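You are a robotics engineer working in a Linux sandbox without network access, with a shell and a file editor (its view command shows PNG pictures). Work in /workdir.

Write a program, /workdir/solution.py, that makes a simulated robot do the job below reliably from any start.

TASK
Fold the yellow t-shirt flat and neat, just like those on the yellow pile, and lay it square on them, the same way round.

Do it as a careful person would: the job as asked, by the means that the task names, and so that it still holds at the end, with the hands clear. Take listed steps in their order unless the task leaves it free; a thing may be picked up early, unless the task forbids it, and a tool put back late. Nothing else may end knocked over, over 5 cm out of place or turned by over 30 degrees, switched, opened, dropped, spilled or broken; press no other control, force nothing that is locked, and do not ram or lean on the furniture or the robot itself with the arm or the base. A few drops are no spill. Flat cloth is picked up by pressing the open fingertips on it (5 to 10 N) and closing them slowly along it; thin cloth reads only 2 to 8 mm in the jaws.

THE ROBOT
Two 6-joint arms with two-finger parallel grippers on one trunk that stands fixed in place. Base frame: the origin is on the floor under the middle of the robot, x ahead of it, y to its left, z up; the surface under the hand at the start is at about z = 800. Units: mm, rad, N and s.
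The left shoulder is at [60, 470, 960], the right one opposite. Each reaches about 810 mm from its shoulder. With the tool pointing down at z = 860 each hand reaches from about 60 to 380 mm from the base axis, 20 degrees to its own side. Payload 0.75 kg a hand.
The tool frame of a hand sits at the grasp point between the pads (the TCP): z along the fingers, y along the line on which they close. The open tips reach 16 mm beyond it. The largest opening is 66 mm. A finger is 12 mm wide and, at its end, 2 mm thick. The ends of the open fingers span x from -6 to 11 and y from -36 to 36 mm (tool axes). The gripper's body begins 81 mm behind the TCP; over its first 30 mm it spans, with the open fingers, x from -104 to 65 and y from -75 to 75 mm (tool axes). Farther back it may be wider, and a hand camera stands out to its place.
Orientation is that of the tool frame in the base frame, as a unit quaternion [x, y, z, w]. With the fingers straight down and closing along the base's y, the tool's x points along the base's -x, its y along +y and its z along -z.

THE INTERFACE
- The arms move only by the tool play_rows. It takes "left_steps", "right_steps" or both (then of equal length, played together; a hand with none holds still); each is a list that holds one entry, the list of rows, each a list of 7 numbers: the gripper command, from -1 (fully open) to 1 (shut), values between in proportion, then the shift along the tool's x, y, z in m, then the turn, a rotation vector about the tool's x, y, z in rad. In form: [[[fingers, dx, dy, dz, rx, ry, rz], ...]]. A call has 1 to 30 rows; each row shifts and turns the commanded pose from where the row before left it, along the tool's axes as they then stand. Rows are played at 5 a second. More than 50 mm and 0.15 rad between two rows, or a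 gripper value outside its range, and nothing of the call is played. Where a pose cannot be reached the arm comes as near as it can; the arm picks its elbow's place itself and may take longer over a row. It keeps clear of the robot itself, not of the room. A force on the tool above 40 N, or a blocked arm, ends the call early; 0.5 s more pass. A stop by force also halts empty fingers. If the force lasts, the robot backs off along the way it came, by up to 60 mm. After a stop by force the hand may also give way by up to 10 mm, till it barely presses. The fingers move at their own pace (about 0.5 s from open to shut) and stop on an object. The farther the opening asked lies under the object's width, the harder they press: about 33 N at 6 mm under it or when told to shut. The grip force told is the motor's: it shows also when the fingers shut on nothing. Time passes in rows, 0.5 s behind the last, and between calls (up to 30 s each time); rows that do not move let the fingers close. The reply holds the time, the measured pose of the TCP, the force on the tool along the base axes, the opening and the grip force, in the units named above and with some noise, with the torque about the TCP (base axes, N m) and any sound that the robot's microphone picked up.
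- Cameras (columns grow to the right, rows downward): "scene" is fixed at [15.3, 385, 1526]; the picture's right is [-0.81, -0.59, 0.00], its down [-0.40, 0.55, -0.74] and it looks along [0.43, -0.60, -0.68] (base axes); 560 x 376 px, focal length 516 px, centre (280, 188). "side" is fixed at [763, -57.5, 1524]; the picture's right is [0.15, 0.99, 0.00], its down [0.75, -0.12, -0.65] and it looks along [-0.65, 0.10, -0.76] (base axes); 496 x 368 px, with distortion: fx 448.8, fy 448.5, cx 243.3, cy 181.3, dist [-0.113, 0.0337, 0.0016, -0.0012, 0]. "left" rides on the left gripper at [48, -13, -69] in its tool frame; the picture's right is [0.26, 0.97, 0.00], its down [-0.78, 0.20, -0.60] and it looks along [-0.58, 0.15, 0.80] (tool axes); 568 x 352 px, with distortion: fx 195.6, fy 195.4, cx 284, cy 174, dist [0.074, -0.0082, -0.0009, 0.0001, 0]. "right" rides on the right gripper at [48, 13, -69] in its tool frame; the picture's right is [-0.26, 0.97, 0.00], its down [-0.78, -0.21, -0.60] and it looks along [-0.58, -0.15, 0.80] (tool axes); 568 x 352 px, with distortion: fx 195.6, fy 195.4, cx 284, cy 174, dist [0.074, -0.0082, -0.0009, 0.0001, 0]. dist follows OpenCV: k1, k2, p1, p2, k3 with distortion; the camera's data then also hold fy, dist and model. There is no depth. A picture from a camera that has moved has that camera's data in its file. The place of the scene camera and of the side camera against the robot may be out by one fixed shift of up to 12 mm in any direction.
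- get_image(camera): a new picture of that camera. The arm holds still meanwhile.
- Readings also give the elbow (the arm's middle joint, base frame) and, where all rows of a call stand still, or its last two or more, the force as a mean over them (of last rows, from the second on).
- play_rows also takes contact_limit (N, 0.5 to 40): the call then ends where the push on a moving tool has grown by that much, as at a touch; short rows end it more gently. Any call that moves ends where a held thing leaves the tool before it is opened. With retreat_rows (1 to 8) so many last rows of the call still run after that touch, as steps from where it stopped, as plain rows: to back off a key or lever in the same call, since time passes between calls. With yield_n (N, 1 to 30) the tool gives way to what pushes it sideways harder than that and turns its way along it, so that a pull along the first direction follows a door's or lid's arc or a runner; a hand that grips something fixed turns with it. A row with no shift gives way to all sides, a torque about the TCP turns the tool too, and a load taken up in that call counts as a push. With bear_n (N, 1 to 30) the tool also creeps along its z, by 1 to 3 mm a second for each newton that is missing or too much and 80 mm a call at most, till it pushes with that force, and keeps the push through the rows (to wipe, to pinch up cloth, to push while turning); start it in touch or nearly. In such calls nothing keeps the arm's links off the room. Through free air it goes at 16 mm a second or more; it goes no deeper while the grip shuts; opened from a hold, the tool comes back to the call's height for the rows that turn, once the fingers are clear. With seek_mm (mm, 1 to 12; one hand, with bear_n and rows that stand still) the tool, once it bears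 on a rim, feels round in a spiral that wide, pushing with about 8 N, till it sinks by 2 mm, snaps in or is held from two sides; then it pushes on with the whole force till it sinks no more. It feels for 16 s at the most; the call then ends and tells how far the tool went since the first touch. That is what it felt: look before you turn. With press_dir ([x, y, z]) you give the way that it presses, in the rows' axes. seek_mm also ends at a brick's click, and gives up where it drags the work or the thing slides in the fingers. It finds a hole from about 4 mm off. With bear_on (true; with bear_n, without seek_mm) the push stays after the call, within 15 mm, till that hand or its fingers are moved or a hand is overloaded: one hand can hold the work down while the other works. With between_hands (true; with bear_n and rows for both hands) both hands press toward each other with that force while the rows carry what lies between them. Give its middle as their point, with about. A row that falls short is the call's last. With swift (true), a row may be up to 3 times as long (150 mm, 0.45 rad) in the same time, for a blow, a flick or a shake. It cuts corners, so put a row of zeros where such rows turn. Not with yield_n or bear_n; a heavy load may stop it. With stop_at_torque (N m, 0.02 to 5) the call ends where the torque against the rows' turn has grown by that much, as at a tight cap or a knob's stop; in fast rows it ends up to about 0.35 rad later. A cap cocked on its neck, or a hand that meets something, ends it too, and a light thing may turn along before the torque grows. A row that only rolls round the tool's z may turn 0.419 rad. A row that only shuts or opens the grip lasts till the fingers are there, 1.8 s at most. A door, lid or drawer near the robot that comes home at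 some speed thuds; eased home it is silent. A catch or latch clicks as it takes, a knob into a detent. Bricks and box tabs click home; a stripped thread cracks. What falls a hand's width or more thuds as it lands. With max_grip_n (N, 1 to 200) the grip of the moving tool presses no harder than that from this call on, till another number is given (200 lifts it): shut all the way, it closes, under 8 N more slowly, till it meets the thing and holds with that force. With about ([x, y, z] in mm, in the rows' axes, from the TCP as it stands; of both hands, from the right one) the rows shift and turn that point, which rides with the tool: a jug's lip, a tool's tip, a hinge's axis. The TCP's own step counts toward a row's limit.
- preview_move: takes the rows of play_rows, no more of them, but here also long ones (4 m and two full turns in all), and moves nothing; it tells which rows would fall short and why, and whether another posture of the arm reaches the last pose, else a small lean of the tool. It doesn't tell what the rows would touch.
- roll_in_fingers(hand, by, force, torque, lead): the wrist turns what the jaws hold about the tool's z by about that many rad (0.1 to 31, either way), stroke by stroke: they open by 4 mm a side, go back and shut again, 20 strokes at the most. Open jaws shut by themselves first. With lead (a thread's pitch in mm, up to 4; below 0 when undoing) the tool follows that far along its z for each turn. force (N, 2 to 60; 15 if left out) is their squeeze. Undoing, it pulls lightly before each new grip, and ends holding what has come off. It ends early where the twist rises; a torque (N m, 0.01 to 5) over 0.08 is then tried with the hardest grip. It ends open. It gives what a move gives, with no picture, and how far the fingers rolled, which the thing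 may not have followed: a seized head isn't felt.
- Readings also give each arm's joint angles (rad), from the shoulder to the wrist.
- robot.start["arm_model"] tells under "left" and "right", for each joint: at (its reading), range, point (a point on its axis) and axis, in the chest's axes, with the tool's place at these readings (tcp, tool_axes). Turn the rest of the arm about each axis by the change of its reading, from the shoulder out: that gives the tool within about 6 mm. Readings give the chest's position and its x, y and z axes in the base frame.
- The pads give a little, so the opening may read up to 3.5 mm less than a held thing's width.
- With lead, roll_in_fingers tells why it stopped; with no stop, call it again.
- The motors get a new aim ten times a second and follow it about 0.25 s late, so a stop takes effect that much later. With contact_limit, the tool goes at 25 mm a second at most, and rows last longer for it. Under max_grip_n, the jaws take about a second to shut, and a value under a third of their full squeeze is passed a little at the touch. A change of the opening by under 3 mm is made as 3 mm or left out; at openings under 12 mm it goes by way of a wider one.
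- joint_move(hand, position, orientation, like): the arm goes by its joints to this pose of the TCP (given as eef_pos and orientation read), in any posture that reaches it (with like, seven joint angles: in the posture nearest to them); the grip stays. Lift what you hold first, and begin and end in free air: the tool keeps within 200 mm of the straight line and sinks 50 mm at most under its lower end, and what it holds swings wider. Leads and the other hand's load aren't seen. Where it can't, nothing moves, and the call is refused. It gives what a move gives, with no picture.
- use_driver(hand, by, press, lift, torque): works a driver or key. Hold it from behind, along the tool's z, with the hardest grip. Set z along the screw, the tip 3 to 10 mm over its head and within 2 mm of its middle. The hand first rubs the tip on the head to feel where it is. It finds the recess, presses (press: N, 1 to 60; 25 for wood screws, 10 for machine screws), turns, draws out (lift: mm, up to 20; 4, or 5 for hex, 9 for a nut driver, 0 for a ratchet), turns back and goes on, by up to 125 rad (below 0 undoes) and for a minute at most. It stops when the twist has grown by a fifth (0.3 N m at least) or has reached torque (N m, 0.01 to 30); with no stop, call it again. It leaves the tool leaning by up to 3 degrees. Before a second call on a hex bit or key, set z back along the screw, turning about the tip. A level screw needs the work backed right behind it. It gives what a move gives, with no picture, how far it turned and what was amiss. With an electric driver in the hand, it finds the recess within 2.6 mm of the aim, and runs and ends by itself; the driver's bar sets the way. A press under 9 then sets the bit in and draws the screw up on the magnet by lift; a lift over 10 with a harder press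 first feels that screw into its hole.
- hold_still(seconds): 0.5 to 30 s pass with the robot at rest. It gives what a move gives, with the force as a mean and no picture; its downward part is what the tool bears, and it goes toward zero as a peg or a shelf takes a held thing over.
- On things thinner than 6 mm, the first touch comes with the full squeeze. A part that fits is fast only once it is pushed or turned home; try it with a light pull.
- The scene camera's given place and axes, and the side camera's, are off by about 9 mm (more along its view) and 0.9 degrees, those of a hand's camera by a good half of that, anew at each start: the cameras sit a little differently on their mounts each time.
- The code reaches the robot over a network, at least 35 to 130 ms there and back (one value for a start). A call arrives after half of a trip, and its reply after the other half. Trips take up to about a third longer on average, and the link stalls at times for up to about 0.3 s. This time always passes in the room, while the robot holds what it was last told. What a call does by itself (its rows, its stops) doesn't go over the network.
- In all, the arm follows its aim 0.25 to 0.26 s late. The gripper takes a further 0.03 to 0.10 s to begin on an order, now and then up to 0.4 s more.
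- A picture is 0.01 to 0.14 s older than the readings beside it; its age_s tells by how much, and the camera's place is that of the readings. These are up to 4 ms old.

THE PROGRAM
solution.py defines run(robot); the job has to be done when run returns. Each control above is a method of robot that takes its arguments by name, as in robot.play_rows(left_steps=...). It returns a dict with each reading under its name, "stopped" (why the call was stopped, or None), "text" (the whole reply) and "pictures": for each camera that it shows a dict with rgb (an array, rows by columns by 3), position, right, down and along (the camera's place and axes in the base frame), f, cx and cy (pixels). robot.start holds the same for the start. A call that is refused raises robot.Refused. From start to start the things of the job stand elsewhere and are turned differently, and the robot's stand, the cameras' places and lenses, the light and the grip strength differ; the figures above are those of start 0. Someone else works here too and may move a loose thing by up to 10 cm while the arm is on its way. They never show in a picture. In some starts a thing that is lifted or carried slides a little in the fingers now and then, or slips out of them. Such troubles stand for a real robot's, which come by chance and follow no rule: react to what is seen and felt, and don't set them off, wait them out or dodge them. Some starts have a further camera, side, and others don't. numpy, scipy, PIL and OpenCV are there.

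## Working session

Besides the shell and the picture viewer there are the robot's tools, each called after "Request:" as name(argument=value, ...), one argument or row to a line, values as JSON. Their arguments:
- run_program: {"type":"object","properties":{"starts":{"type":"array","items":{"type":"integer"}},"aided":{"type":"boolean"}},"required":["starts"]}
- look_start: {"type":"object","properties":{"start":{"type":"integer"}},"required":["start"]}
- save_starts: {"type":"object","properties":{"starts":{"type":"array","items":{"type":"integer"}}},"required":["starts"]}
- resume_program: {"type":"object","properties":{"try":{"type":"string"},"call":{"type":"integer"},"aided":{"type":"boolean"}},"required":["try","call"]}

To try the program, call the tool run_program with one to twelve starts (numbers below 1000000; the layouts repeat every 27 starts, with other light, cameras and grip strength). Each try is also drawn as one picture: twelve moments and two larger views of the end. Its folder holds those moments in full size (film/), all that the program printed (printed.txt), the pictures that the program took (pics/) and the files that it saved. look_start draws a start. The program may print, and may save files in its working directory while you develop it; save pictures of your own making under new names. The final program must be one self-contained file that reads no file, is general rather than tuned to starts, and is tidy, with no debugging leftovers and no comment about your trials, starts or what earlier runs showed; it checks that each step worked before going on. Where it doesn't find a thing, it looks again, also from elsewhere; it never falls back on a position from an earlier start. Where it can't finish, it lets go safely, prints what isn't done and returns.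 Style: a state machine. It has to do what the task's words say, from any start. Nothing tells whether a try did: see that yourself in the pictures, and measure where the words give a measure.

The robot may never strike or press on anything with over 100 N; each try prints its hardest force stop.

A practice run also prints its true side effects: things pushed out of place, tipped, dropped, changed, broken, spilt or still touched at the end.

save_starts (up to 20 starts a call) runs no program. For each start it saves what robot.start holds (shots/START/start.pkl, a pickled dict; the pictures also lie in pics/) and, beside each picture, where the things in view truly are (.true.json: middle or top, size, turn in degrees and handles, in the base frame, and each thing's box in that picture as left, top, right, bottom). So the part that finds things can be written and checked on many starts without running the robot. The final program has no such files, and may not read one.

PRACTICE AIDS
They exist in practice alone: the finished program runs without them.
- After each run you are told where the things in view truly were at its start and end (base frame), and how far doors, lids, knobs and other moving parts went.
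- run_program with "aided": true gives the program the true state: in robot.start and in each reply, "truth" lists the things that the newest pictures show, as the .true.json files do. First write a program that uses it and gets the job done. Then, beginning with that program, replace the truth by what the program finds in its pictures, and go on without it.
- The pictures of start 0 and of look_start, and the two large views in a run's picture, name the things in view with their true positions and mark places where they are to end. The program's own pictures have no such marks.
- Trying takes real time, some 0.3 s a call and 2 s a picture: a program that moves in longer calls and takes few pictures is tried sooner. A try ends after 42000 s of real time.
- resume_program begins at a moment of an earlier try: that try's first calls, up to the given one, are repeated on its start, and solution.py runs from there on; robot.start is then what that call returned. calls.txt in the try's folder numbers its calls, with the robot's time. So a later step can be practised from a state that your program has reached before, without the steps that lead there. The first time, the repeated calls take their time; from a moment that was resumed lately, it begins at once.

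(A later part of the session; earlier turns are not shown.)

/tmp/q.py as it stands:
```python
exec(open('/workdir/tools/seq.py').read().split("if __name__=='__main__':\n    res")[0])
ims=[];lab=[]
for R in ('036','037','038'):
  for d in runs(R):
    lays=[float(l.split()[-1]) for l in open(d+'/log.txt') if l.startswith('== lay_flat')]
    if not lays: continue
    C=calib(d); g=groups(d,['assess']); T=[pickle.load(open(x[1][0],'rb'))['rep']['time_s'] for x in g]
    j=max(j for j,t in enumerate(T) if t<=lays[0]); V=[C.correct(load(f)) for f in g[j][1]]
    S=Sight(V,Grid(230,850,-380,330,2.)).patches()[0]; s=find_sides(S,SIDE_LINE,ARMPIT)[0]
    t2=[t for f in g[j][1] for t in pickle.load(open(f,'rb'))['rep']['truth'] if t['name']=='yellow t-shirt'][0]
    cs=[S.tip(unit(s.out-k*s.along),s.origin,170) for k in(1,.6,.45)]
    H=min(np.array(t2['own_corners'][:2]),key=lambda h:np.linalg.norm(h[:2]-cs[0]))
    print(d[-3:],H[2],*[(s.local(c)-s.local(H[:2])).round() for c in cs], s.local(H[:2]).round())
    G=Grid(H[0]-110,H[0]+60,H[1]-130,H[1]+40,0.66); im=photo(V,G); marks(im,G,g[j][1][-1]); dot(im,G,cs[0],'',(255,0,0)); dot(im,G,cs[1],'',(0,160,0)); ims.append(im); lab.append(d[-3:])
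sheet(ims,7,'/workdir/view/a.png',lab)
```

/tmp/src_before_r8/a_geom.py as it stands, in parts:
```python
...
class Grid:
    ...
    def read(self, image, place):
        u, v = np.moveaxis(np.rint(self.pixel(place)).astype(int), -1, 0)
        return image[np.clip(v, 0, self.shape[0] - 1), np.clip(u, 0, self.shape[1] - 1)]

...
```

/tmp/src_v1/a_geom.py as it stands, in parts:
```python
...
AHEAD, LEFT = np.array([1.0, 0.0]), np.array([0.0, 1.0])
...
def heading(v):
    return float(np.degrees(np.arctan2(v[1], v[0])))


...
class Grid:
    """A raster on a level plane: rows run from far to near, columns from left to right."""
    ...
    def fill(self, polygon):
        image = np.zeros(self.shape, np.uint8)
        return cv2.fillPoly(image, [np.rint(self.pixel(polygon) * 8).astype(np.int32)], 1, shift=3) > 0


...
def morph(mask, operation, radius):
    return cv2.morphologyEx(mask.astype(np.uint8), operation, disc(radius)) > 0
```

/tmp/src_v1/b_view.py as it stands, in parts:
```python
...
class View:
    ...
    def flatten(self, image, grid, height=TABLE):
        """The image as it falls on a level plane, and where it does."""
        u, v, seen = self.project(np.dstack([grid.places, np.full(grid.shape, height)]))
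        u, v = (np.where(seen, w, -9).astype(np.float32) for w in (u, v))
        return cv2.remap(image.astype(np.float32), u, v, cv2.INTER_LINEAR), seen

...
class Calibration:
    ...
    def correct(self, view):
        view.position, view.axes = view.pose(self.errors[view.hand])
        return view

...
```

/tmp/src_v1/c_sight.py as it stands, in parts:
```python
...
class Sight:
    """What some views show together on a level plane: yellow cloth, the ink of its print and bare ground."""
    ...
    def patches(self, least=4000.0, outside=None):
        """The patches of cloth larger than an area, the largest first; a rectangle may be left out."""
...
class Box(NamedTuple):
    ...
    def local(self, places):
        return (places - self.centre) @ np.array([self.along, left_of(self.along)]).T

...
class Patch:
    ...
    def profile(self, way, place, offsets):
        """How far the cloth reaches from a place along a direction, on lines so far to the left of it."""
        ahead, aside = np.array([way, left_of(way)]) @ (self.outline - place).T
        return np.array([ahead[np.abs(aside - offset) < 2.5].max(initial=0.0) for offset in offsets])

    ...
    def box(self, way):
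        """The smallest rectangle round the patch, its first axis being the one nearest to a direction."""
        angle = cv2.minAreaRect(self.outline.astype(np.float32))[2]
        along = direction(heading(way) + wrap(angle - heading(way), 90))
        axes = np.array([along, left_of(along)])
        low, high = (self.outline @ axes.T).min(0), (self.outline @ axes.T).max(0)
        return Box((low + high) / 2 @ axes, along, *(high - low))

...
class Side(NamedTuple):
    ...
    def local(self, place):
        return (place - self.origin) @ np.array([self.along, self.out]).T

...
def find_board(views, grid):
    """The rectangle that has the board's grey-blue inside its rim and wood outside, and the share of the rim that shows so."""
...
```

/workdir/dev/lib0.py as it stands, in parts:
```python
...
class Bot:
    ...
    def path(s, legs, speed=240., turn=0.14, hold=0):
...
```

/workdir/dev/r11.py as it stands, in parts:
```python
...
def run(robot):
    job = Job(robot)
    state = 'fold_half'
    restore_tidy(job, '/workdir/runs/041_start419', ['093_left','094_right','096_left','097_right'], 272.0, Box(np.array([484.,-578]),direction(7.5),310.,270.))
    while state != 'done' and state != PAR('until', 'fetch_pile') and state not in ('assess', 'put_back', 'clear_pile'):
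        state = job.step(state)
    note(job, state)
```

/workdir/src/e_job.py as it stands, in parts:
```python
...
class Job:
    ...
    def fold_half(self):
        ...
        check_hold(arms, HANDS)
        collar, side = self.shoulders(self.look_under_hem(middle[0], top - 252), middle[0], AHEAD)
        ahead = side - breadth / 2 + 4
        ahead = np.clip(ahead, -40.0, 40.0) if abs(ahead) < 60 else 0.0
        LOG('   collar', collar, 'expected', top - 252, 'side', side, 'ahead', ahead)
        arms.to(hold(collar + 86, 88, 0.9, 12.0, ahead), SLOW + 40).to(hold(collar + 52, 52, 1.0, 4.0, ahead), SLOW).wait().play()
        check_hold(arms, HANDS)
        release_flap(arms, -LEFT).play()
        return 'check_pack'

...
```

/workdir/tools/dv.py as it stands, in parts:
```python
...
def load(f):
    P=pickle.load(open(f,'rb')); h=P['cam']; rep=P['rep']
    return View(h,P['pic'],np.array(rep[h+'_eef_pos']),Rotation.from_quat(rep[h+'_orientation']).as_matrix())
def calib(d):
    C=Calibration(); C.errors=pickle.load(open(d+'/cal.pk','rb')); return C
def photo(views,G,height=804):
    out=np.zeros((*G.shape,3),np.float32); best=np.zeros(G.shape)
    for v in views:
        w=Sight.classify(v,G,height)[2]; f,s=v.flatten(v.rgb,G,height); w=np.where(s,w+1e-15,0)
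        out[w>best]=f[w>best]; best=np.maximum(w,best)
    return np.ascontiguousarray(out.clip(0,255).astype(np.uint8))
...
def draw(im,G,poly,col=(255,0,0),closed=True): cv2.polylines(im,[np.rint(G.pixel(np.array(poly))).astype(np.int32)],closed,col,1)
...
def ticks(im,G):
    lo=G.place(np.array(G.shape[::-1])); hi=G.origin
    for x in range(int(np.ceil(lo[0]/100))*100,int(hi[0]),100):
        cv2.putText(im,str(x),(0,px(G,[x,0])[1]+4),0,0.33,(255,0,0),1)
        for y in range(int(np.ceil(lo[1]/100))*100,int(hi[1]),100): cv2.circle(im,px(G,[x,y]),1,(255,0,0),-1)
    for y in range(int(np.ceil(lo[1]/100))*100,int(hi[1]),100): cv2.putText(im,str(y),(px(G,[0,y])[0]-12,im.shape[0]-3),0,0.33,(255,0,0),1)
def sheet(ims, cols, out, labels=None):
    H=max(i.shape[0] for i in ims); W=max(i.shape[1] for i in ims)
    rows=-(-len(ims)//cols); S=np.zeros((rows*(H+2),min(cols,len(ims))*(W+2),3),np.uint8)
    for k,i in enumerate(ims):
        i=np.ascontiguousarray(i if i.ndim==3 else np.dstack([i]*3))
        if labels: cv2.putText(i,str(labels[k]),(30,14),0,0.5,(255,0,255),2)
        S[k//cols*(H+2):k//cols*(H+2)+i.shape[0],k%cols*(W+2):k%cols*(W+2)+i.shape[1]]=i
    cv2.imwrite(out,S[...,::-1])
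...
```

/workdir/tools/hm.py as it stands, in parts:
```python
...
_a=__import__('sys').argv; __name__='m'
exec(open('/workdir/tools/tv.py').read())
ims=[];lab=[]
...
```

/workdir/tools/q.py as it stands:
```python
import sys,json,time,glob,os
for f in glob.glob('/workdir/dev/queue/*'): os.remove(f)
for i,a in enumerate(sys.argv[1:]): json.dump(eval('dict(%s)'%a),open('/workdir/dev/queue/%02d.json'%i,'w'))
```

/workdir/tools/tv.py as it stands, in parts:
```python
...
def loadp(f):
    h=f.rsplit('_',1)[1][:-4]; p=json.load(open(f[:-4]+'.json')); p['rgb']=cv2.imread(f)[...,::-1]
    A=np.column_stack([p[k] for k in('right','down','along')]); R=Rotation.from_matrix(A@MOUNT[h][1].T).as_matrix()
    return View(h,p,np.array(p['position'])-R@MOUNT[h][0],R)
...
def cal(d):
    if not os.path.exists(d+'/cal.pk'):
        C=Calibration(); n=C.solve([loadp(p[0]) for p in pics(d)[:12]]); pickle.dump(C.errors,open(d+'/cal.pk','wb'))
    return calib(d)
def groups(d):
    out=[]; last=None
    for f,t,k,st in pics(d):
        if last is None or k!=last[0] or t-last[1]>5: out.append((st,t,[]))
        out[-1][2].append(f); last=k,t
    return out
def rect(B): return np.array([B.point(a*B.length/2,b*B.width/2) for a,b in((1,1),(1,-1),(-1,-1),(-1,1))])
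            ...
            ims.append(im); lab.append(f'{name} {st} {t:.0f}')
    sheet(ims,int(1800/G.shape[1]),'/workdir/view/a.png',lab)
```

```bash
cd /workdir; export OMP_NUM_THREADS=1; cat > tools/pv.py <<'EOF'
"""pv.py RUNS(comma, globs ok) : packs of dev runs and tidy runs with edge profiles"""
_a=__import__('sys').argv; __name__='m'
exec(open('/workdir/tools/tv.py').read())
ims=[];lab=[]; G=Grid(290,600,-50,280,0.8)
for pat in _a[1].split(','):
  for d in sorted(glob.glob('/workdir/runs/'+pat)):
    C=calib(d); F=sorted(glob.glob(d+'/v*check_pack*'))[:4]
    V=[C.correct(load(f)) for f in F] if F else [C.correct(loadp(f)) for f in [g for g in groups(d) if g[0]=='check_pack'][0][2]]
    P=Sight(V,Grid(250,700,-100,330,2.),813).patches()[0]; b=P.box(-LEFT); y0=P.outline[:,1].max()
    ys=y0-np.array([20,60,100,140,180,215.]); near=-P.profile(-AHEAD,(450,0),-ys)+450; far=P.profile(AHEAD,(450,0),ys)+450
    fold=P.profile(LEFT,(b.centre[0],0),np.array([75.,0,-75]))
    par=open(d+'/par.json').read() if os.path.exists(d+'/par.json') else ''
    print(os.path.basename(d),par,'box',round(b.length),round(b.width),'near',near.round(),'far',far.round(),'fold near..far',fold.round())
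    im=photo(V,G,815); ticks(im,G); draw(im,G,P.outline); ims.append(im); lab.append(os.path.basename(d))
sheet(ims,4,'/workdir/view/a.png',lab)
EOF
python3 tools/pv.py '041_start419,042*'; cut -c1-140 runs/042_start419/log.txt | grep -v '^  #'
```

```text
041_start419  box 259 220 near [354. 344. 338. 340. 348. 350.] far [552. 552. 552. 556. 560. 562.] fold near..far [236. 240. 232.]
042_start419 {"up": 10, "down": 14, "ff": 12} box 256 222 near [342. 334. 330. 330. 336. 336.] far [544. 548. 548. 544. 546. 548.] fold near..far [236. 238. 232.]
aim - measured [array([ 0.5,  0.1, -5.6]), array([ 4.5,  0.6, -7.4])]
PAR {'up': 10, 'down': 14, 'ff': 12}
== fold_half call 0 t 121.3
   truth [[394, 164, 822], [462, 157, 816], [402, -231, 811], [478, -187, 815]] neck [451.0, -284.0, 802.0] top 840.0 corners [[348, 162, 81
      l [517, 161, 847, 3, 0, -6] err=[ 2.6 -3.7  4.8] F=[ 0.2 -1.3  0.2] open=44.9
      r [365, 165, 852, 33, 35, 23] err=[-3.4 -4.2  5. ] F=[ 0.4 -1.6  0.5] open=44.9   
      l [514, 163, 794, 3, 0, -6] err=[ 2.3 -3.4  9.8] F=[-2.5  1.7 15.8] open=45.2
      r [364, 162, 799, 33, 35, 23] err=[-1.   1.8 11.9] F=[0.3 0.  5.6] open=44.9   
      l [517, 145, 796, 3, 1, -12] err=[ 5.2 -2.1  8.3] F=[ 2.   0.8 13.4] open=5.1
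      r [373, 148, 799, 33, 35, 23] err=[-1.4  8.5 11.4] F=[1.5 6.9 9.6] open=5.5   
      l [517, 230, 1105, 0, 4, -14] err=[2.6 1.1 2.2] F=[-3.5  1.1 -1.6] open=3.9
      r [369, 230, 1115, 0, 52, 61] err=[-3.9 -0.2  1.1] F=[-1.3 -4.6 -0.7] open=2.3   
   flare 9.810152404705207 breadth 222.0 middle [443.2 139.8]
      l [529, 111, 927, 0, 1, -12] err=[ 0.7 -0.9  4.3] F=[-5.4  3.1 -0.7] open=3.9
      r [381, 100, 935, 0, 35, 23] err=[-4.4  2.4  3.4] F=[1.6 5.4 0.5] open=2.3   
   collar -20.193147343485066 expected -22.193147343485066 side 110.00000000000006 ahead 3.000000000000057
      l [520, 36, 852, 0, 4, -15] err=[ 0.6 -1.7  4.1] F=[-4.5  4.  -1.3] open=4.3
      r [372, 32, 852, 0, 35, 23] err=[-1.5  3.7  0.8] F=[ 1.9  4.3 -1.8] open=2.3   
      l [520, 6, 940, 0, 11, -22] err=[ 0.1 -0.6  6.8] F=[ 0.6 -0.3 -1.2] open=30.0
      r [372, 2, 940, 0, 35, 23] err=[-2.8  0.4  5.1] F=[ 1.   0.2 -0.8] open=30.4   
== check_pack call 9 t 136.4
   truth [[384, 26, 811], [476, 18, 805], [399, 67, 808], [476, 108, 812]] neck [439.0, -1.0, 802.0] top 844.0 corners [[337, 236, 816], [34
      l [262, 135, 1165, 0, 2, -3] err=[1.1 0.7 2.6] F=[ 0.7 -0.1 -1.4] open=65.9
      r [262, -135, 1165, 0, 2, 3] err=[-3.2  0.6  0.8] F=[-1.9 -3.6 -3.3] open=65.9   
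      l [382, 200, 1115, -90, 4, -3] err=[-0.1  0.8  5.2] F=[-0.5  0.3  2.9] open=65.9
      r [382, -200, 1115, 90, 4, 3] err=[-3.3 -3.   0.7] F=[1.  0.3 0.4] open=65.9   
   square [439. 110.] [  0.  256.  222.   90.9]
== fetch_pile call 15 t 140.6
   truth [[384, 26, 811], [476, 18, 805], [399, 67, 808], [476, 108, 812]] neck [439.0, -1.0, 802.0] top 844.0 corners [[337, 236, 816], [34
```

View /workdir/view/a.png

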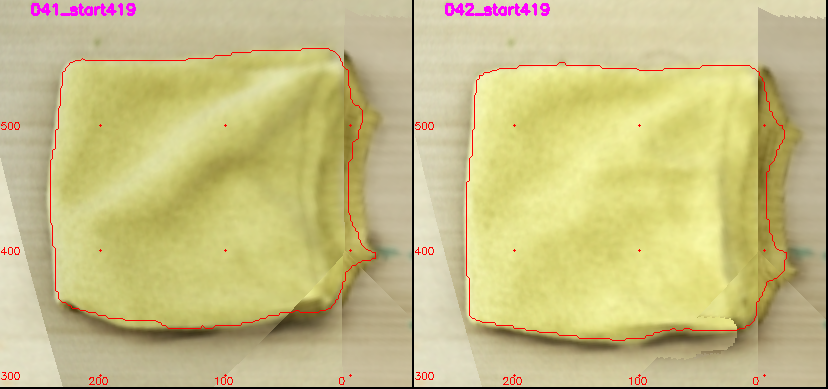

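```bash
cd /workdir; python3 tools/q.py "up=8,down=9,ff=14" "up=4,down=14,ff=20"
```

```text
(no output)
```

Request:
resume_program(
  try="runs/041_start419",
  call=79,
  aided=true,
)

```text
start 419: the program ran to its end; ended at 141 s after 15 calls; force stops 0; side effects: none; picture: runs/043_start419/film.png
truly, at the start (base frame, mm): yellow t-shirt middle [519.0, -148.0, 832.0], its own corners (two of the hem, then the upper outer ends) [[493.0, -93.0, 801.0], [545.0, -139.0, 801.0], [520.0, -255.0, 804.0], [486.0, -180.0, 801.0]], the middle of its top edge [488.0, -166.0, 859.0], 18% lying open; unstapled canvas middle [420.0, 500.0, 810.0], turned 90.0 degrees
truly, at the end (base frame, mm): yellow t-shirt middle [441.0, 131.0, 812.0], its own corners (two of the hem, then the upper outer ends) [[376.0, 32.0, 807.0], [475.0, 23.0, 804.0], [402.0, 76.0, 809.0], [479.0, 114.0, 812.0]], the middle of its top edge [442.0, 7.0, 802.0], 29% lying open; unstapled canvas middle [420.0, 500.0, 810.0], turned 90.0 degrees
truly, parts that move: hair dryer switch turns from -12 (shut) to 12 (open) degrees: -12 at the start, -12 to -12 on the way, -12 at the end; staple gun lever turns from 0 (shut) to 22 (open) degrees: -0 at the start, -0 to -0 on the way, -0 at the end
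PAR {'up': 8, 'down': 9, 'ff': 14}
121 s: fold_half
136 fold_half | 136 s: check_pack
141 check_pack |
```

Request:
resume_program(
  try="runs/041_start419",
  call=79,
  aided=true,
)

```text
start 419: the program ran to its end; ended at 142 s after 15 calls; force stops 0; side effects: none; picture: runs/044_start419/film.png
truly, at the start (base frame, mm): yellow t-shirt middle [519.0, -148.0, 832.0], its own corners (two of the hem, then the upper outer ends) [[493.0, -93.0, 801.0], [545.0, -139.0, 801.0], [520.0, -255.0, 804.0], [486.0, -180.0, 801.0]], the middle of its top edge [488.0, -166.0, 859.0], 18% lying open; unstapled canvas middle [420.0, 500.0, 810.0], turned 90.0 degrees
truly, at the end (base frame, mm): yellow t-shirt middle [441.0, 121.0, 811.0], its own corners (two of the hem, then the upper outer ends) [[378.0, 18.0, 807.0], [474.0, 4.0, 804.0], [403.0, 67.0, 809.0], [481.0, 106.0, 812.0]], the middle of its top edge [443.0, -2.0, 802.0], 29% lying open; unstapled canvas middle [420.0, 500.0, 810.0], turned 90.0 degrees; staple gun lever middle [625.0, 527.0, 937.0], turned to -0.0 degrees (shut 0.0, open 22.0)
truly, parts that move: hair dryer switch turns from -12 (shut) to 12 (open) degrees: -12 at the start, -12 to -12 on the way, -12 at the end; staple gun lever turns from 0 (shut) to 22 (open) degrees: -0 at the start, -0 to -0 on the way, -0 at the end
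PAR {'up': 4, 'down': 14, 'ff': 20}
121 s: fold_half
137 fold_half | 137 s: check_pack
142 check_pack |
```

```bash
cd /workdir; export OMP_NUM_THREADS=1; python3 tools/pv.py '041_start419,04[2-4]*'; grep -h -E 'collar|== fetch' -A0 runs/04[2-4]*/log.txt; grep -h -A1 '== fetch' runs/04[2-4]*/log.txt | grep truth
```

```text
041_start419  box 259 220 near [354. 344. 338. 340. 348. 350.] far [552. 552. 552. 556. 560. 562.] fold near..far [236. 240. 232.]
042_start419 {"up": 10, "down": 14, "ff": 12} box 256 222 near [342. 334. 330. 330. 336. 336.] far [544. 548. 548. 544. 546. 548.] fold near..far [236. 238. 232.]
043_start419 {"up": 8, "down": 9, "ff": 14} box 252 222 near [346. 338. 332. 332. 336. 340.] far [552. 554. 550. 548. 550. 552.] fold near..far [244. 244. 234.]
044_start419 {"up": 4, "down": 14, "ff": 20} box 254 222 near [346. 338. 334. 330. 332. 338.] far [546. 552. 548. 548. 552. 552.] fold near..far [234. 234. 222.]
   collar -20.193147343485066 expected -22.193147343485066 side 110.00000000000006 ahead 3.000000000000057
--
== fetch_pile call 15 t 140.6
--
   collar -20.193147343485066 expected -22.193147343485066 side 112.00000000000006 ahead 5.000000000000057
--
== fetch_pile call 15 t 140.7
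--
   collar -20.193147343485066 expected -22.193147343485066 side 114.00000000000006 ahead 7.000000000000057
--
== fetch_pile call 15 t 141.7
   truth [[384, 26, 811], [476, 18, 805], [399, 67, 808], [476, 108, 812]] neck [439.0, -1.0, 802.0] top 844.0 corners [[337, 236, 816], [340, 14, 807], [550, 11, 809], [535, 237, 811]]
   truth [[376, 32, 807], [475, 23, 804], [402, 76, 809], [479, 114, 812]] neck [442.0, 7.0, 802.0] top 843.0 corners [[342, 243, 820], [342, 23, 807], [552, 18, 810], [539, 234, 822]]
   truth [[378, 18, 807], [474, 4, 804], [403, 67, 809], [481, 106, 812]] neck [443.0, -2.0, 802.0] top 838.0 corners [[343, 234, 818], [338, 13, 829], [553, 8, 810], [542, 225, 808]]
```

View /workdir/view/a.png

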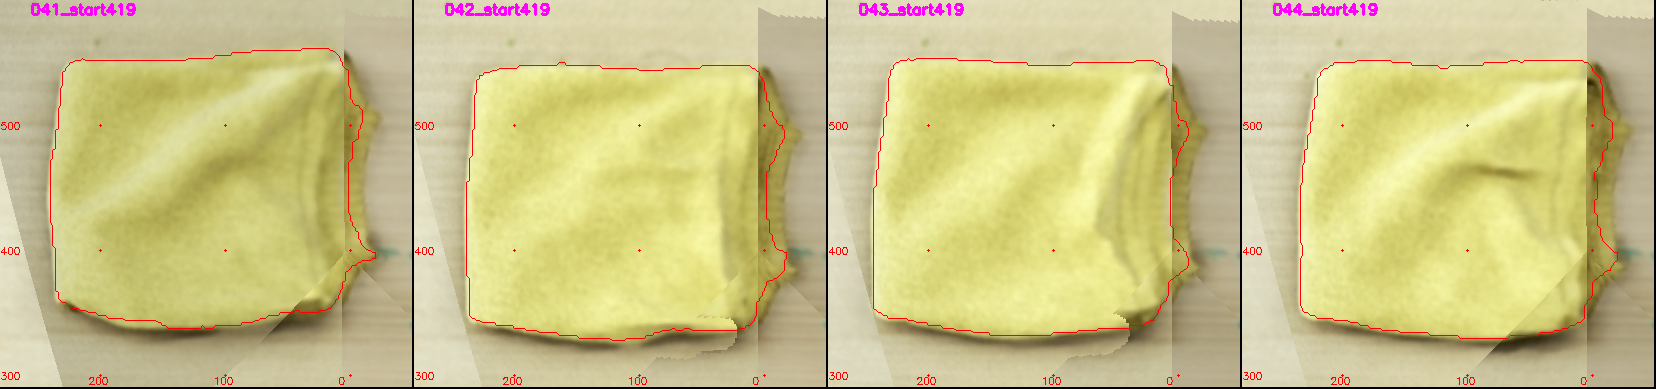

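```bash
cd /workdir; python3 tools/q.py "up=13,down=17,ff=11,until='put_back'"
```

```text
(no output)
```

Request:
resume_program(
  try="runs/041_start419",
  call=79,
  aided=true,
)

```text
start 419: the program ran to its end; ended at 211 s after 49 calls; force stops 0; side effects: shirt board was pushed out of place; picture: runs/045_start419/film.png
truly, at the start (base frame, mm): yellow t-shirt middle [519.0, -148.0, 832.0], its own corners (two of the hem, then the upper outer ends) [[493.0, -93.0, 801.0], [545.0, -139.0, 801.0], [520.0, -255.0, 804.0], [486.0, -180.0, 801.0]], the middle of its top edge [488.0, -166.0, 859.0], 18% lying open; unstapled canvas middle [420.0, 500.0, 810.0], turned 90.0 degrees
truly, at the end (base frame, mm): yellow t-shirt middle [386.0, -187.0, 864.0], its own corners (two of the hem, then the upper outer ends) [[486.0, -113.0, 869.0], [513.0, -214.0, 863.0], [423.0, -148.0, 866.0], [376.0, -206.0, 861.0]], the middle of its top edge [499.0, -188.0, 856.0], 28% lying open; folded yellow t-shirt middle [394.0, -179.0, 840.0], turned -87.0 degrees; unstapled canvas middle [420.0, 500.0, 810.0], turned 90.0 degrees; folded yellow t-shirt middle [393.0, -186.0, 819.0], turned -89.0 degrees; shirt board middle [393.0, -186.0, 804.0], turned -88.0 degrees; staple gun lever middle [625.0, 527.0, 937.0], turned to -0.0 degrees (shut 0.0, open 22.0)
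truly, parts that move: hair dryer switch turns from -12 (shut) to 12 (open) degrees: -12 at the start, -12 to -12 on the way, -12 at the end; staple gun lever turns from 0 (shut) to 22 (open) degrees: -0 at the start, -0 to -0 on the way, -0 at the end; sharpener button slides from 0 (shut) to 4 (open) mm: -0 at the start, -0 to -0 on the way, -0 at the end; shavings tray slides from 0 (shut) to 55 (open) mm: 0 at the start, 0 to 0 on the way, 0 at the end
PAR {'up': 13, 'down': 17, 'ff': 11, 'until': 'put_back'}
121 s: fold_half
136 fold_half | 136 s: check_pack
141 check_pack | 141 s: fetch_pile
175 fetch_pile | 175 s: stack
202 stack | 202 s: inspect
   the shirt reaches 12 mm over the edges of the pile
211 inspect |
```

```bash
cd /workdir; export OMP_NUM_THREADS=1; python3 tools/pv.py '041_start419,04[25]*'; cp view/a.png /tmp/p1.png; cat > tools/sv.py <<'EOF'
"""sv.py globs: final stacks (dev or tidy runs): three views and the height map"""
_a=__import__('sys').argv; __name__='m'
exec(open('/workdir/tools/tv.py').read())
def height(V,st,G):
    zs=np.arange(846,905,1.5); S=[]; T=[]
    for v in V:
        g=np.log(v.rgb[...,:2].sum(-1)+10); T.append(np.dstack([cv2.GaussianBlur(g,(0,0),0.8)-cv2.GaussianBlur(g,(0,0),4),cv2.erode(v.rgb.max(-1),np.ones((13,13)))]))
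    B=lambda a:cv2.GaussianBlur(a,(0,0),8/G.step)
    for z in zs:
        F=[v.flatten(t,G,z) for v,t in zip(V,T)]; F=[(np.tanh(f[...,0]/.03),(s&(f[...,1]>45)).astype(np.float32)) for f,s in F]; s=0; w=0
        for a,b in((0,1),(0,2),(1,2)):
            m=F[a][1]*F[b][1]; s=s+B(m)*B(F[a][0]*F[b][0]*m)/np.sqrt(B(F[a][0]**2*m)*B(F[b][0]**2*m)+1e-6); w=w+B(m)
        S.append(s/(w+.05))
    S=np.array(S); return zs[S.argmax(0)],morph(G.fill(st.outline),cv2.MORPH_ERODE,14/G.step)&(S.max(0)>0.35)
ims=[];lab=[]
for pat in _a[1].split(','):
  for d in sorted(glob.glob('/workdir/runs/'+pat)):
    F=sorted(glob.glob(d+'/v*inspect*'))[-3:]
    if F: C=calib(d); V=[C.correct(load(f)) for f in F]; VP=[C.correct(load(f)) for f in sorted(glob.glob(d+'/v*fetch_pile*'))[-3:]]
    else:
        C=cal(d); Gs=groups(d); I=[i for i,g in enumerate(Gs) if g[0]=='inspect']
        if not I: continue
        V=[C.correct(loadp(f)) for f in Gs[I[-1]][2][-3:]]; VP=[C.correct(loadp(f)) for f in [g for g in Gs[:I[-1]] if g[0]=='fetch_pile'][-1][2][-3:]]
    G0=Grid(130,850,-520,130,2.); b=find_board(VP,G0)[0]
    pile=min(Sight(VP,G0,844).patches(),key=lambda p:np.linalg.norm(p.centre-b.centre)).box(b.along)
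    st=min(Sight(V,G0,860).patches(),key=lambda p:np.linalg.norm(p.centre-b.centre)); L=pile.local(st.outline); own=st.box(pile.along)
    c=pile.centre; G=Grid(c[0]-150,c[0]+150,c[1]-145,c[1]+145,float(_a[2]) if len(_a)>2 else 0.9); H,M=height(V,st,G)
    print(os.path.basename(d),'beyond far/near/left/right',np.array([L[:,0].max()-122,-L[:,0].min()-122,L[:,1].max()-107.5,-L[:,1].min()-107.5]).round(),
          'own box',round(own.length),round(own.width),'turn',round(heading(own.along)-heading(pile.along)),'fill',round(st.area/own.length/own.width,2),'top 5/50/95',np.percentile(H[M],(5,50,95)).round())
    for v in V[1:]:
        im=photo([v],G,865); draw(im,G,rect(Box(c,pile.along,244,215))); ims.append(im); lab.append(os.path.basename(d).replace('start',''))
    im=cv2.applyColorMap(np.clip((H-850)*255/50,0,255).astype(np.uint8),cv2.COLORMAP_JET)[...,::-1].copy(); im[~M]=60; ims.append(im); lab.append('')
sheet(ims,6,'/workdir/view/a.png',lab)
EOF
python3 tools/sv.py '041_start419,045*'; python3 -c "
import cv2,numpy as np
a,b=cv2.imread('/tmp/p1.png'),cv2.imread('view/a.png'); W=max(a.shape[1],b.shape[1]); cv2.imwrite('view/a.png',np.vstack([np.pad(i,((0,0),(0,W-i.shape[1]),(0,0))) for i in (a,b)]))"; awk '/^== stack/{p=1} p' runs/045_start419/log.txt | grep -v '^  #' | cut -c1-230
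```

```text
041_start419  box 259 220 near [354. 344. 338. 340. 348. 350.] far [552. 552. 552. 556. 560. 562.] fold near..far [236. 240. 232.]
042_start419 {"up": 10, "down": 14, "ff": 12} box 256 222 near [342. 334. 330. 330. 336. 336.] far [544. 548. 548. 544. 546. 548.] fold near..far [236. 238. 232.]
045_start419 {"up": 13, "down": 17, "ff": 11, "until": "put_back"} box 256 222 near [338. 330. 324. 322. 324. 332.] far [536. 542. 540. 538. 542. 544.] fold near..far [234. 234. 224.]
041_start419 beyond far/near/left/right [-2.  0. 20.  8.] own box 239 245 turn 3 fill 0.88 top 5/50/95 [864. 872. 884.]
045_start419 beyond far/near/left/right [0. 1. 7. 9.] own box 243 232 turn 1 fill 0.91 top 5/50/95 [862. 873. 886.]
== stack call 31 t 174.9
   truth [[367, 21, 809], [467, 15, 805], [394, 62, 809], [471, 102, 811]] neck [434.0, -6.0, 802.0] top 849.0 corners [[333, 233, 815], [335, 9, 807], [545, 6, 810], [530, 222, 817]]
   board truth [393.0, -186.0, 804.0] 2.0 top [394.0, -179.0, 840.0] -87.0 seen (array([ 392. , -191.2]), 2)
      l [344, 8, 849, -60, 7, 4] err=[0.4 3.1 5.4] F=[-0.7  1.6  1. ] open=65.9   
      l [342, 11, 796, -60, 7, 4] err=[ 3.  -1.1  9.6] F=[-1.8  2.3 12.2] open=65.9   
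      l [375, 30, 792, -60, 18, 10] err=[-1.4 -8.6 14.9] F=[-3.   0.  10.7] open=8.2   
      l [375, 30, 832, -60, 18, 10] err=[ 0.6 -2.   7.5] F=[ 0.   0.4 -2.6] open=7.4   
      l [356, 26, 826, -60, 40, -13] err=[1.5 0.1 3.1] F=[ 1.4 -3.4 -1.5] open=7.0   
      l [356, 26, 826, -60, 40, -13] err=[ 1.3 -0.1  3.4] F=[ 2.7 -3.1 -1.2] open=7.0
      r [517, -5, 853, 0, 18, 8] err=[1.8 3.1 5.9] F=[-1.1 -1.4  1.2] open=65.9   
      l [356, 26, 826, -60, 40, -13] err=[ 0.9 -0.5  3.4] F=[-0.1 -0.3  0.9] open=7.0
      r [515, -7, 800, 0, 18, 8] err=[1.7 5.1 7.8] F=[0.4 0.8 7.8] open=65.9   
      l [356, 26, 826, -60, 40, -13] err=[ 0.1 -0.7  3. ] F=[-0.2  0.9  0.9] open=7.0
      r [514, 31, 795, 0, 18, 21] err=[ 4.9  1.2 12.9] F=[ 0.5 -2.6  8. ] open=6.2   
      l [356, 26, 826, -60, 40, -13] err=[ 0.1 -0.6  2.8] F=[-0.1  0.9  1.4] open=7.0
      r [514, 31, 832, 0, 18, 21] err=[0.5 2.4 4.6] F=[ 0.7 -0.2 -1.1] open=6.2   
      l [262, -120, 1101, -87, 2, -48] err=[1.3 1.  3.3] F=[-1.6  4.9 -2. ] open=7.0
      r [270, -286, 1100, -87, -1, 12] err=[ 0.6  0.4 -0.8] F=[1.8 2.3 1. ] open=5.9   
      l [471, -111, 889, -27, -12, -72] err=[ 2.5 -2.7  2.7] F=[ 0.8 -1.2  0.9] open=7.0
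      r [478, -276, 889, -87, -31, 11] err=[-0.6  2.8  3.6] F=[-5.9 -0.1 -0.2] open=5.9   
      l [483, -38, 975, -27, -12, -72] err=[3.4 1.4 2.3] F=[-0.2 -0.2 -0.3] open=28.1
      r [547, -300, 975, -87, -15, 16] err=[ 2.1 -0.9  5. ] F=[ 0.3 -0.3 -1.2] open=28.1   
== inspect call 43 t 201.9
   truth [[486, -113, 869], [513, -214, 863], [423, -148, 866], [376, -206, 861]] neck [499.0, -188.0, 856.0] top 892.0 corners [[267, -98, 864], [290, -298, 858], [520, -274, 851], [486, -66, 875]]
   board truth [393.0, -186.0, 804.0] 2.0 top [394.0, -179.0, 840.0] -87.0 seen (array([ 392. , -191.2]), 2)
      l [292, 440, 1100, 0, 0, 0] err=[ 6.3 -1.2  0.7] F=[ 2.4 -0.8  1.6] open=65.9
      r [282, -191, 1150, 0, 0, 0] err=[-0.7  0.5  1.7] F=[ 1.1  0.8 -1.8] open=65.9   
      r [402, -266, 1150, 90, 0, 0] err=[-2.8 -1.1  2.5] F=[-4.  -1.2 -4.4] open=65.9   
      r [402, -156, 1150, -80, 6, 5] err=[-0.9  0.5  5.7] F=[-4.4 -3.  -3.5] open=65.9   
   inspect 12 (array([ 344. , -201.2]), 0.05394228547811508) Box(centre=array([ 389.2, -188. ]), along=array([1., 0.]), length=np.float64(233.9402690544349), width=np.float64(211.5996998840942)) Box(centre=array([ 389.4, -191.2]),
== put_back call 49 t 210.8
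   truth [[486, -113, 869], [513, -214, 863], [423, -148, 866], [376, -206, 861]] neck [499.0, -188.0, 856.0] top 892.0 corners [[267, -98, 864], [290, -298, 858], [520, -274, 851], [486, -66, 875]]
   board truth [393.0, -186.0, 804.0] 2.0 top [394.0, -179.0, 840.0] -87.0 seen (array([ 392. , -191.2]), 2)
```

View /workdir/view/a.png

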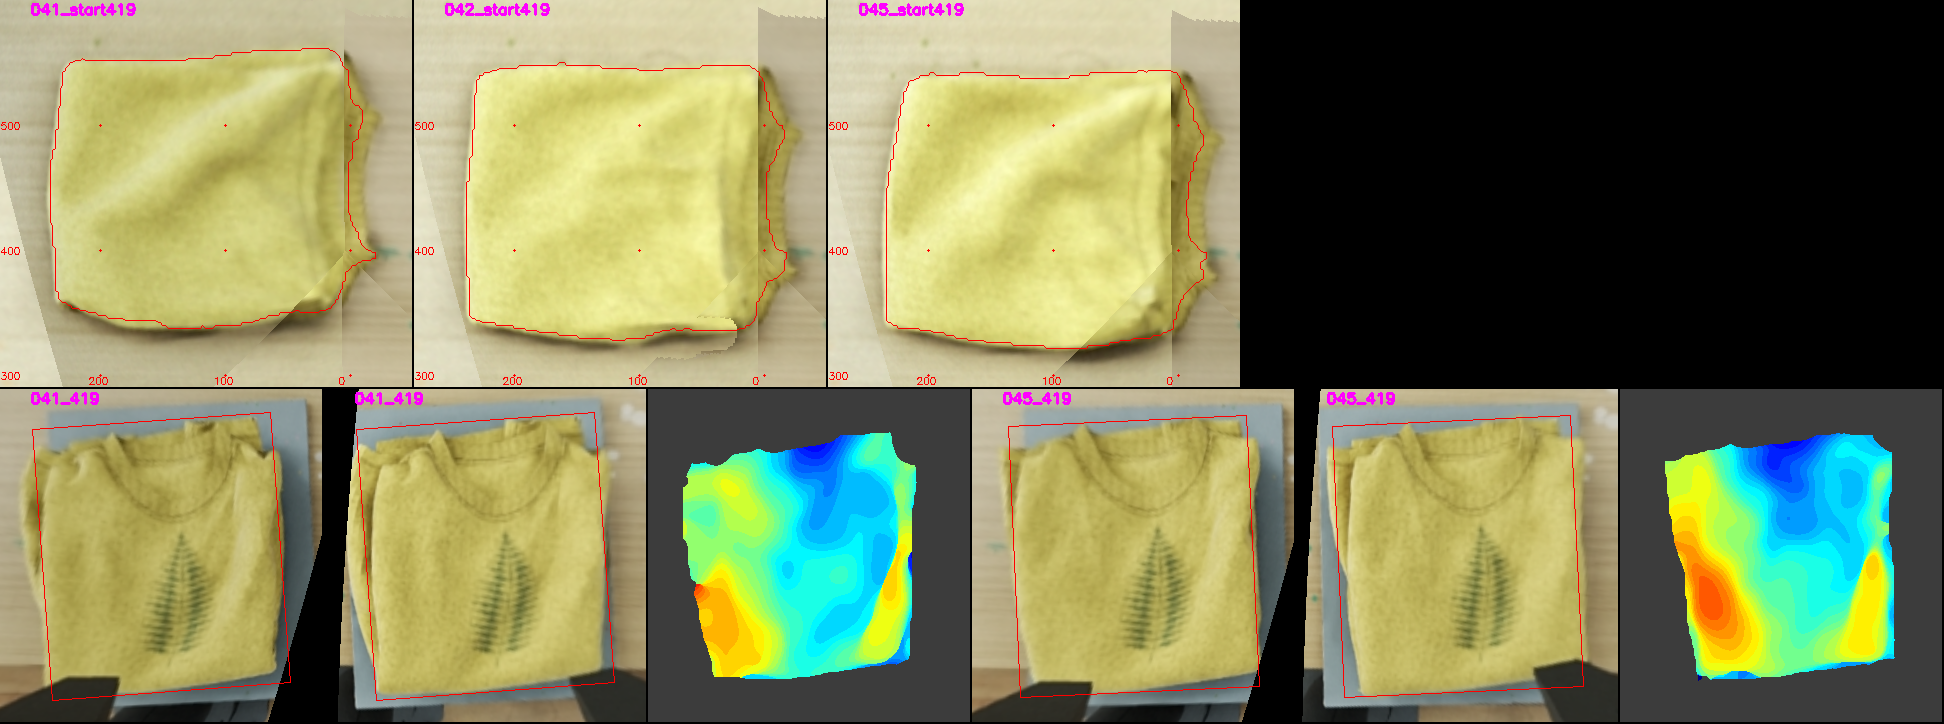

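```bash
cd /workdir; export OMP_NUM_THREADS=1; ls runs/040_start{217,220,223,238,241,229}/k*; python3 - <<'EOF'
import cv2,glob,numpy as np
rows=[]
for s in (217,220,238,229):
    F=sorted(glob.glob(f'runs/040_start{s}/k*stack*'))[-4:]
    row=[]
    for f in F:
        im=cv2.imread(f); h=cv2.cvtColor(im,cv2.COLOR_BGR2HSV); m=(h[...,1]>130)&(h[...,0]>20)&(h[...,0]<35)&(h[...,2]>90)
        m=cv2.morphologyEx(m.astype(np.uint8),cv2.MORPH_OPEN,np.ones((7,7))); y,x=np.nonzero(m); cx,cy=int(np.median(x)),int(np.median(y))
        im=np.pad(im,((100,100),(100,100),(0,0))); row.append(cv2.resize(im[cy:cy+200,cx:cx+200],None,fx=2.2,fy=2.2,interpolation=cv2.INTER_CUBIC))
    rows.append(np.hstack(row))
cv2.imwrite('view/a.png',np.vstack(rows))
EOF
```

```text
runs/040_start217/k127_stack_side.png
runs/040_start217/k129_stack_side.png
runs/040_start217/k133_stack_side.png
runs/040_start217/k135_stack_side.png
runs/040_start217/k137_stack_side.png
runs/040_start217/k139_stack_side.png
runs/040_start220/k113_stack_side.png
runs/040_start220/k115_stack_side.png
runs/040_start220/k119_stack_side.png
runs/040_start220/k121_stack_side.png
runs/040_start220/k123_stack_side.png
runs/040_start220/k125_stack_side.png
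runs/040_start223/k127_stack_side.png
runs/040_start223/k129_stack_side.png
runs/040_start223/k133_stack_side.png
runs/040_start223/k135_stack_side.png
runs/040_start223/k137_stack_side.png
runs/040_start223/k139_stack_side.png
runs/040_start229/k124_stack_side.png
runs/040_start229/k126_stack_side.png
runs/040_start229/k130_stack_side.png
runs/040_start229/k132_stack_side.png
runs/040_start229/k134_stack_side.png
runs/040_start229/k136_stack_side.png
runs/040_start238/k127_stack_side.png
runs/040_start238/k129_stack_side.png
runs/040_start238/k133_stack_side.png
runs/040_start238/k135_stack_side.png
runs/040_start238/k137_stack_side.png
runs/040_start238/k139_stack_side.png
runs/040_start241/k170_stack_side.png
runs/040_start241/k172_stack_side.png
runs/040_start241/k176_stack_side.png
runs/040_start241/k178_stack_side.png
runs/040_start241/k180_stack_side.png
runs/040_start241/k182_stack_side.png
```

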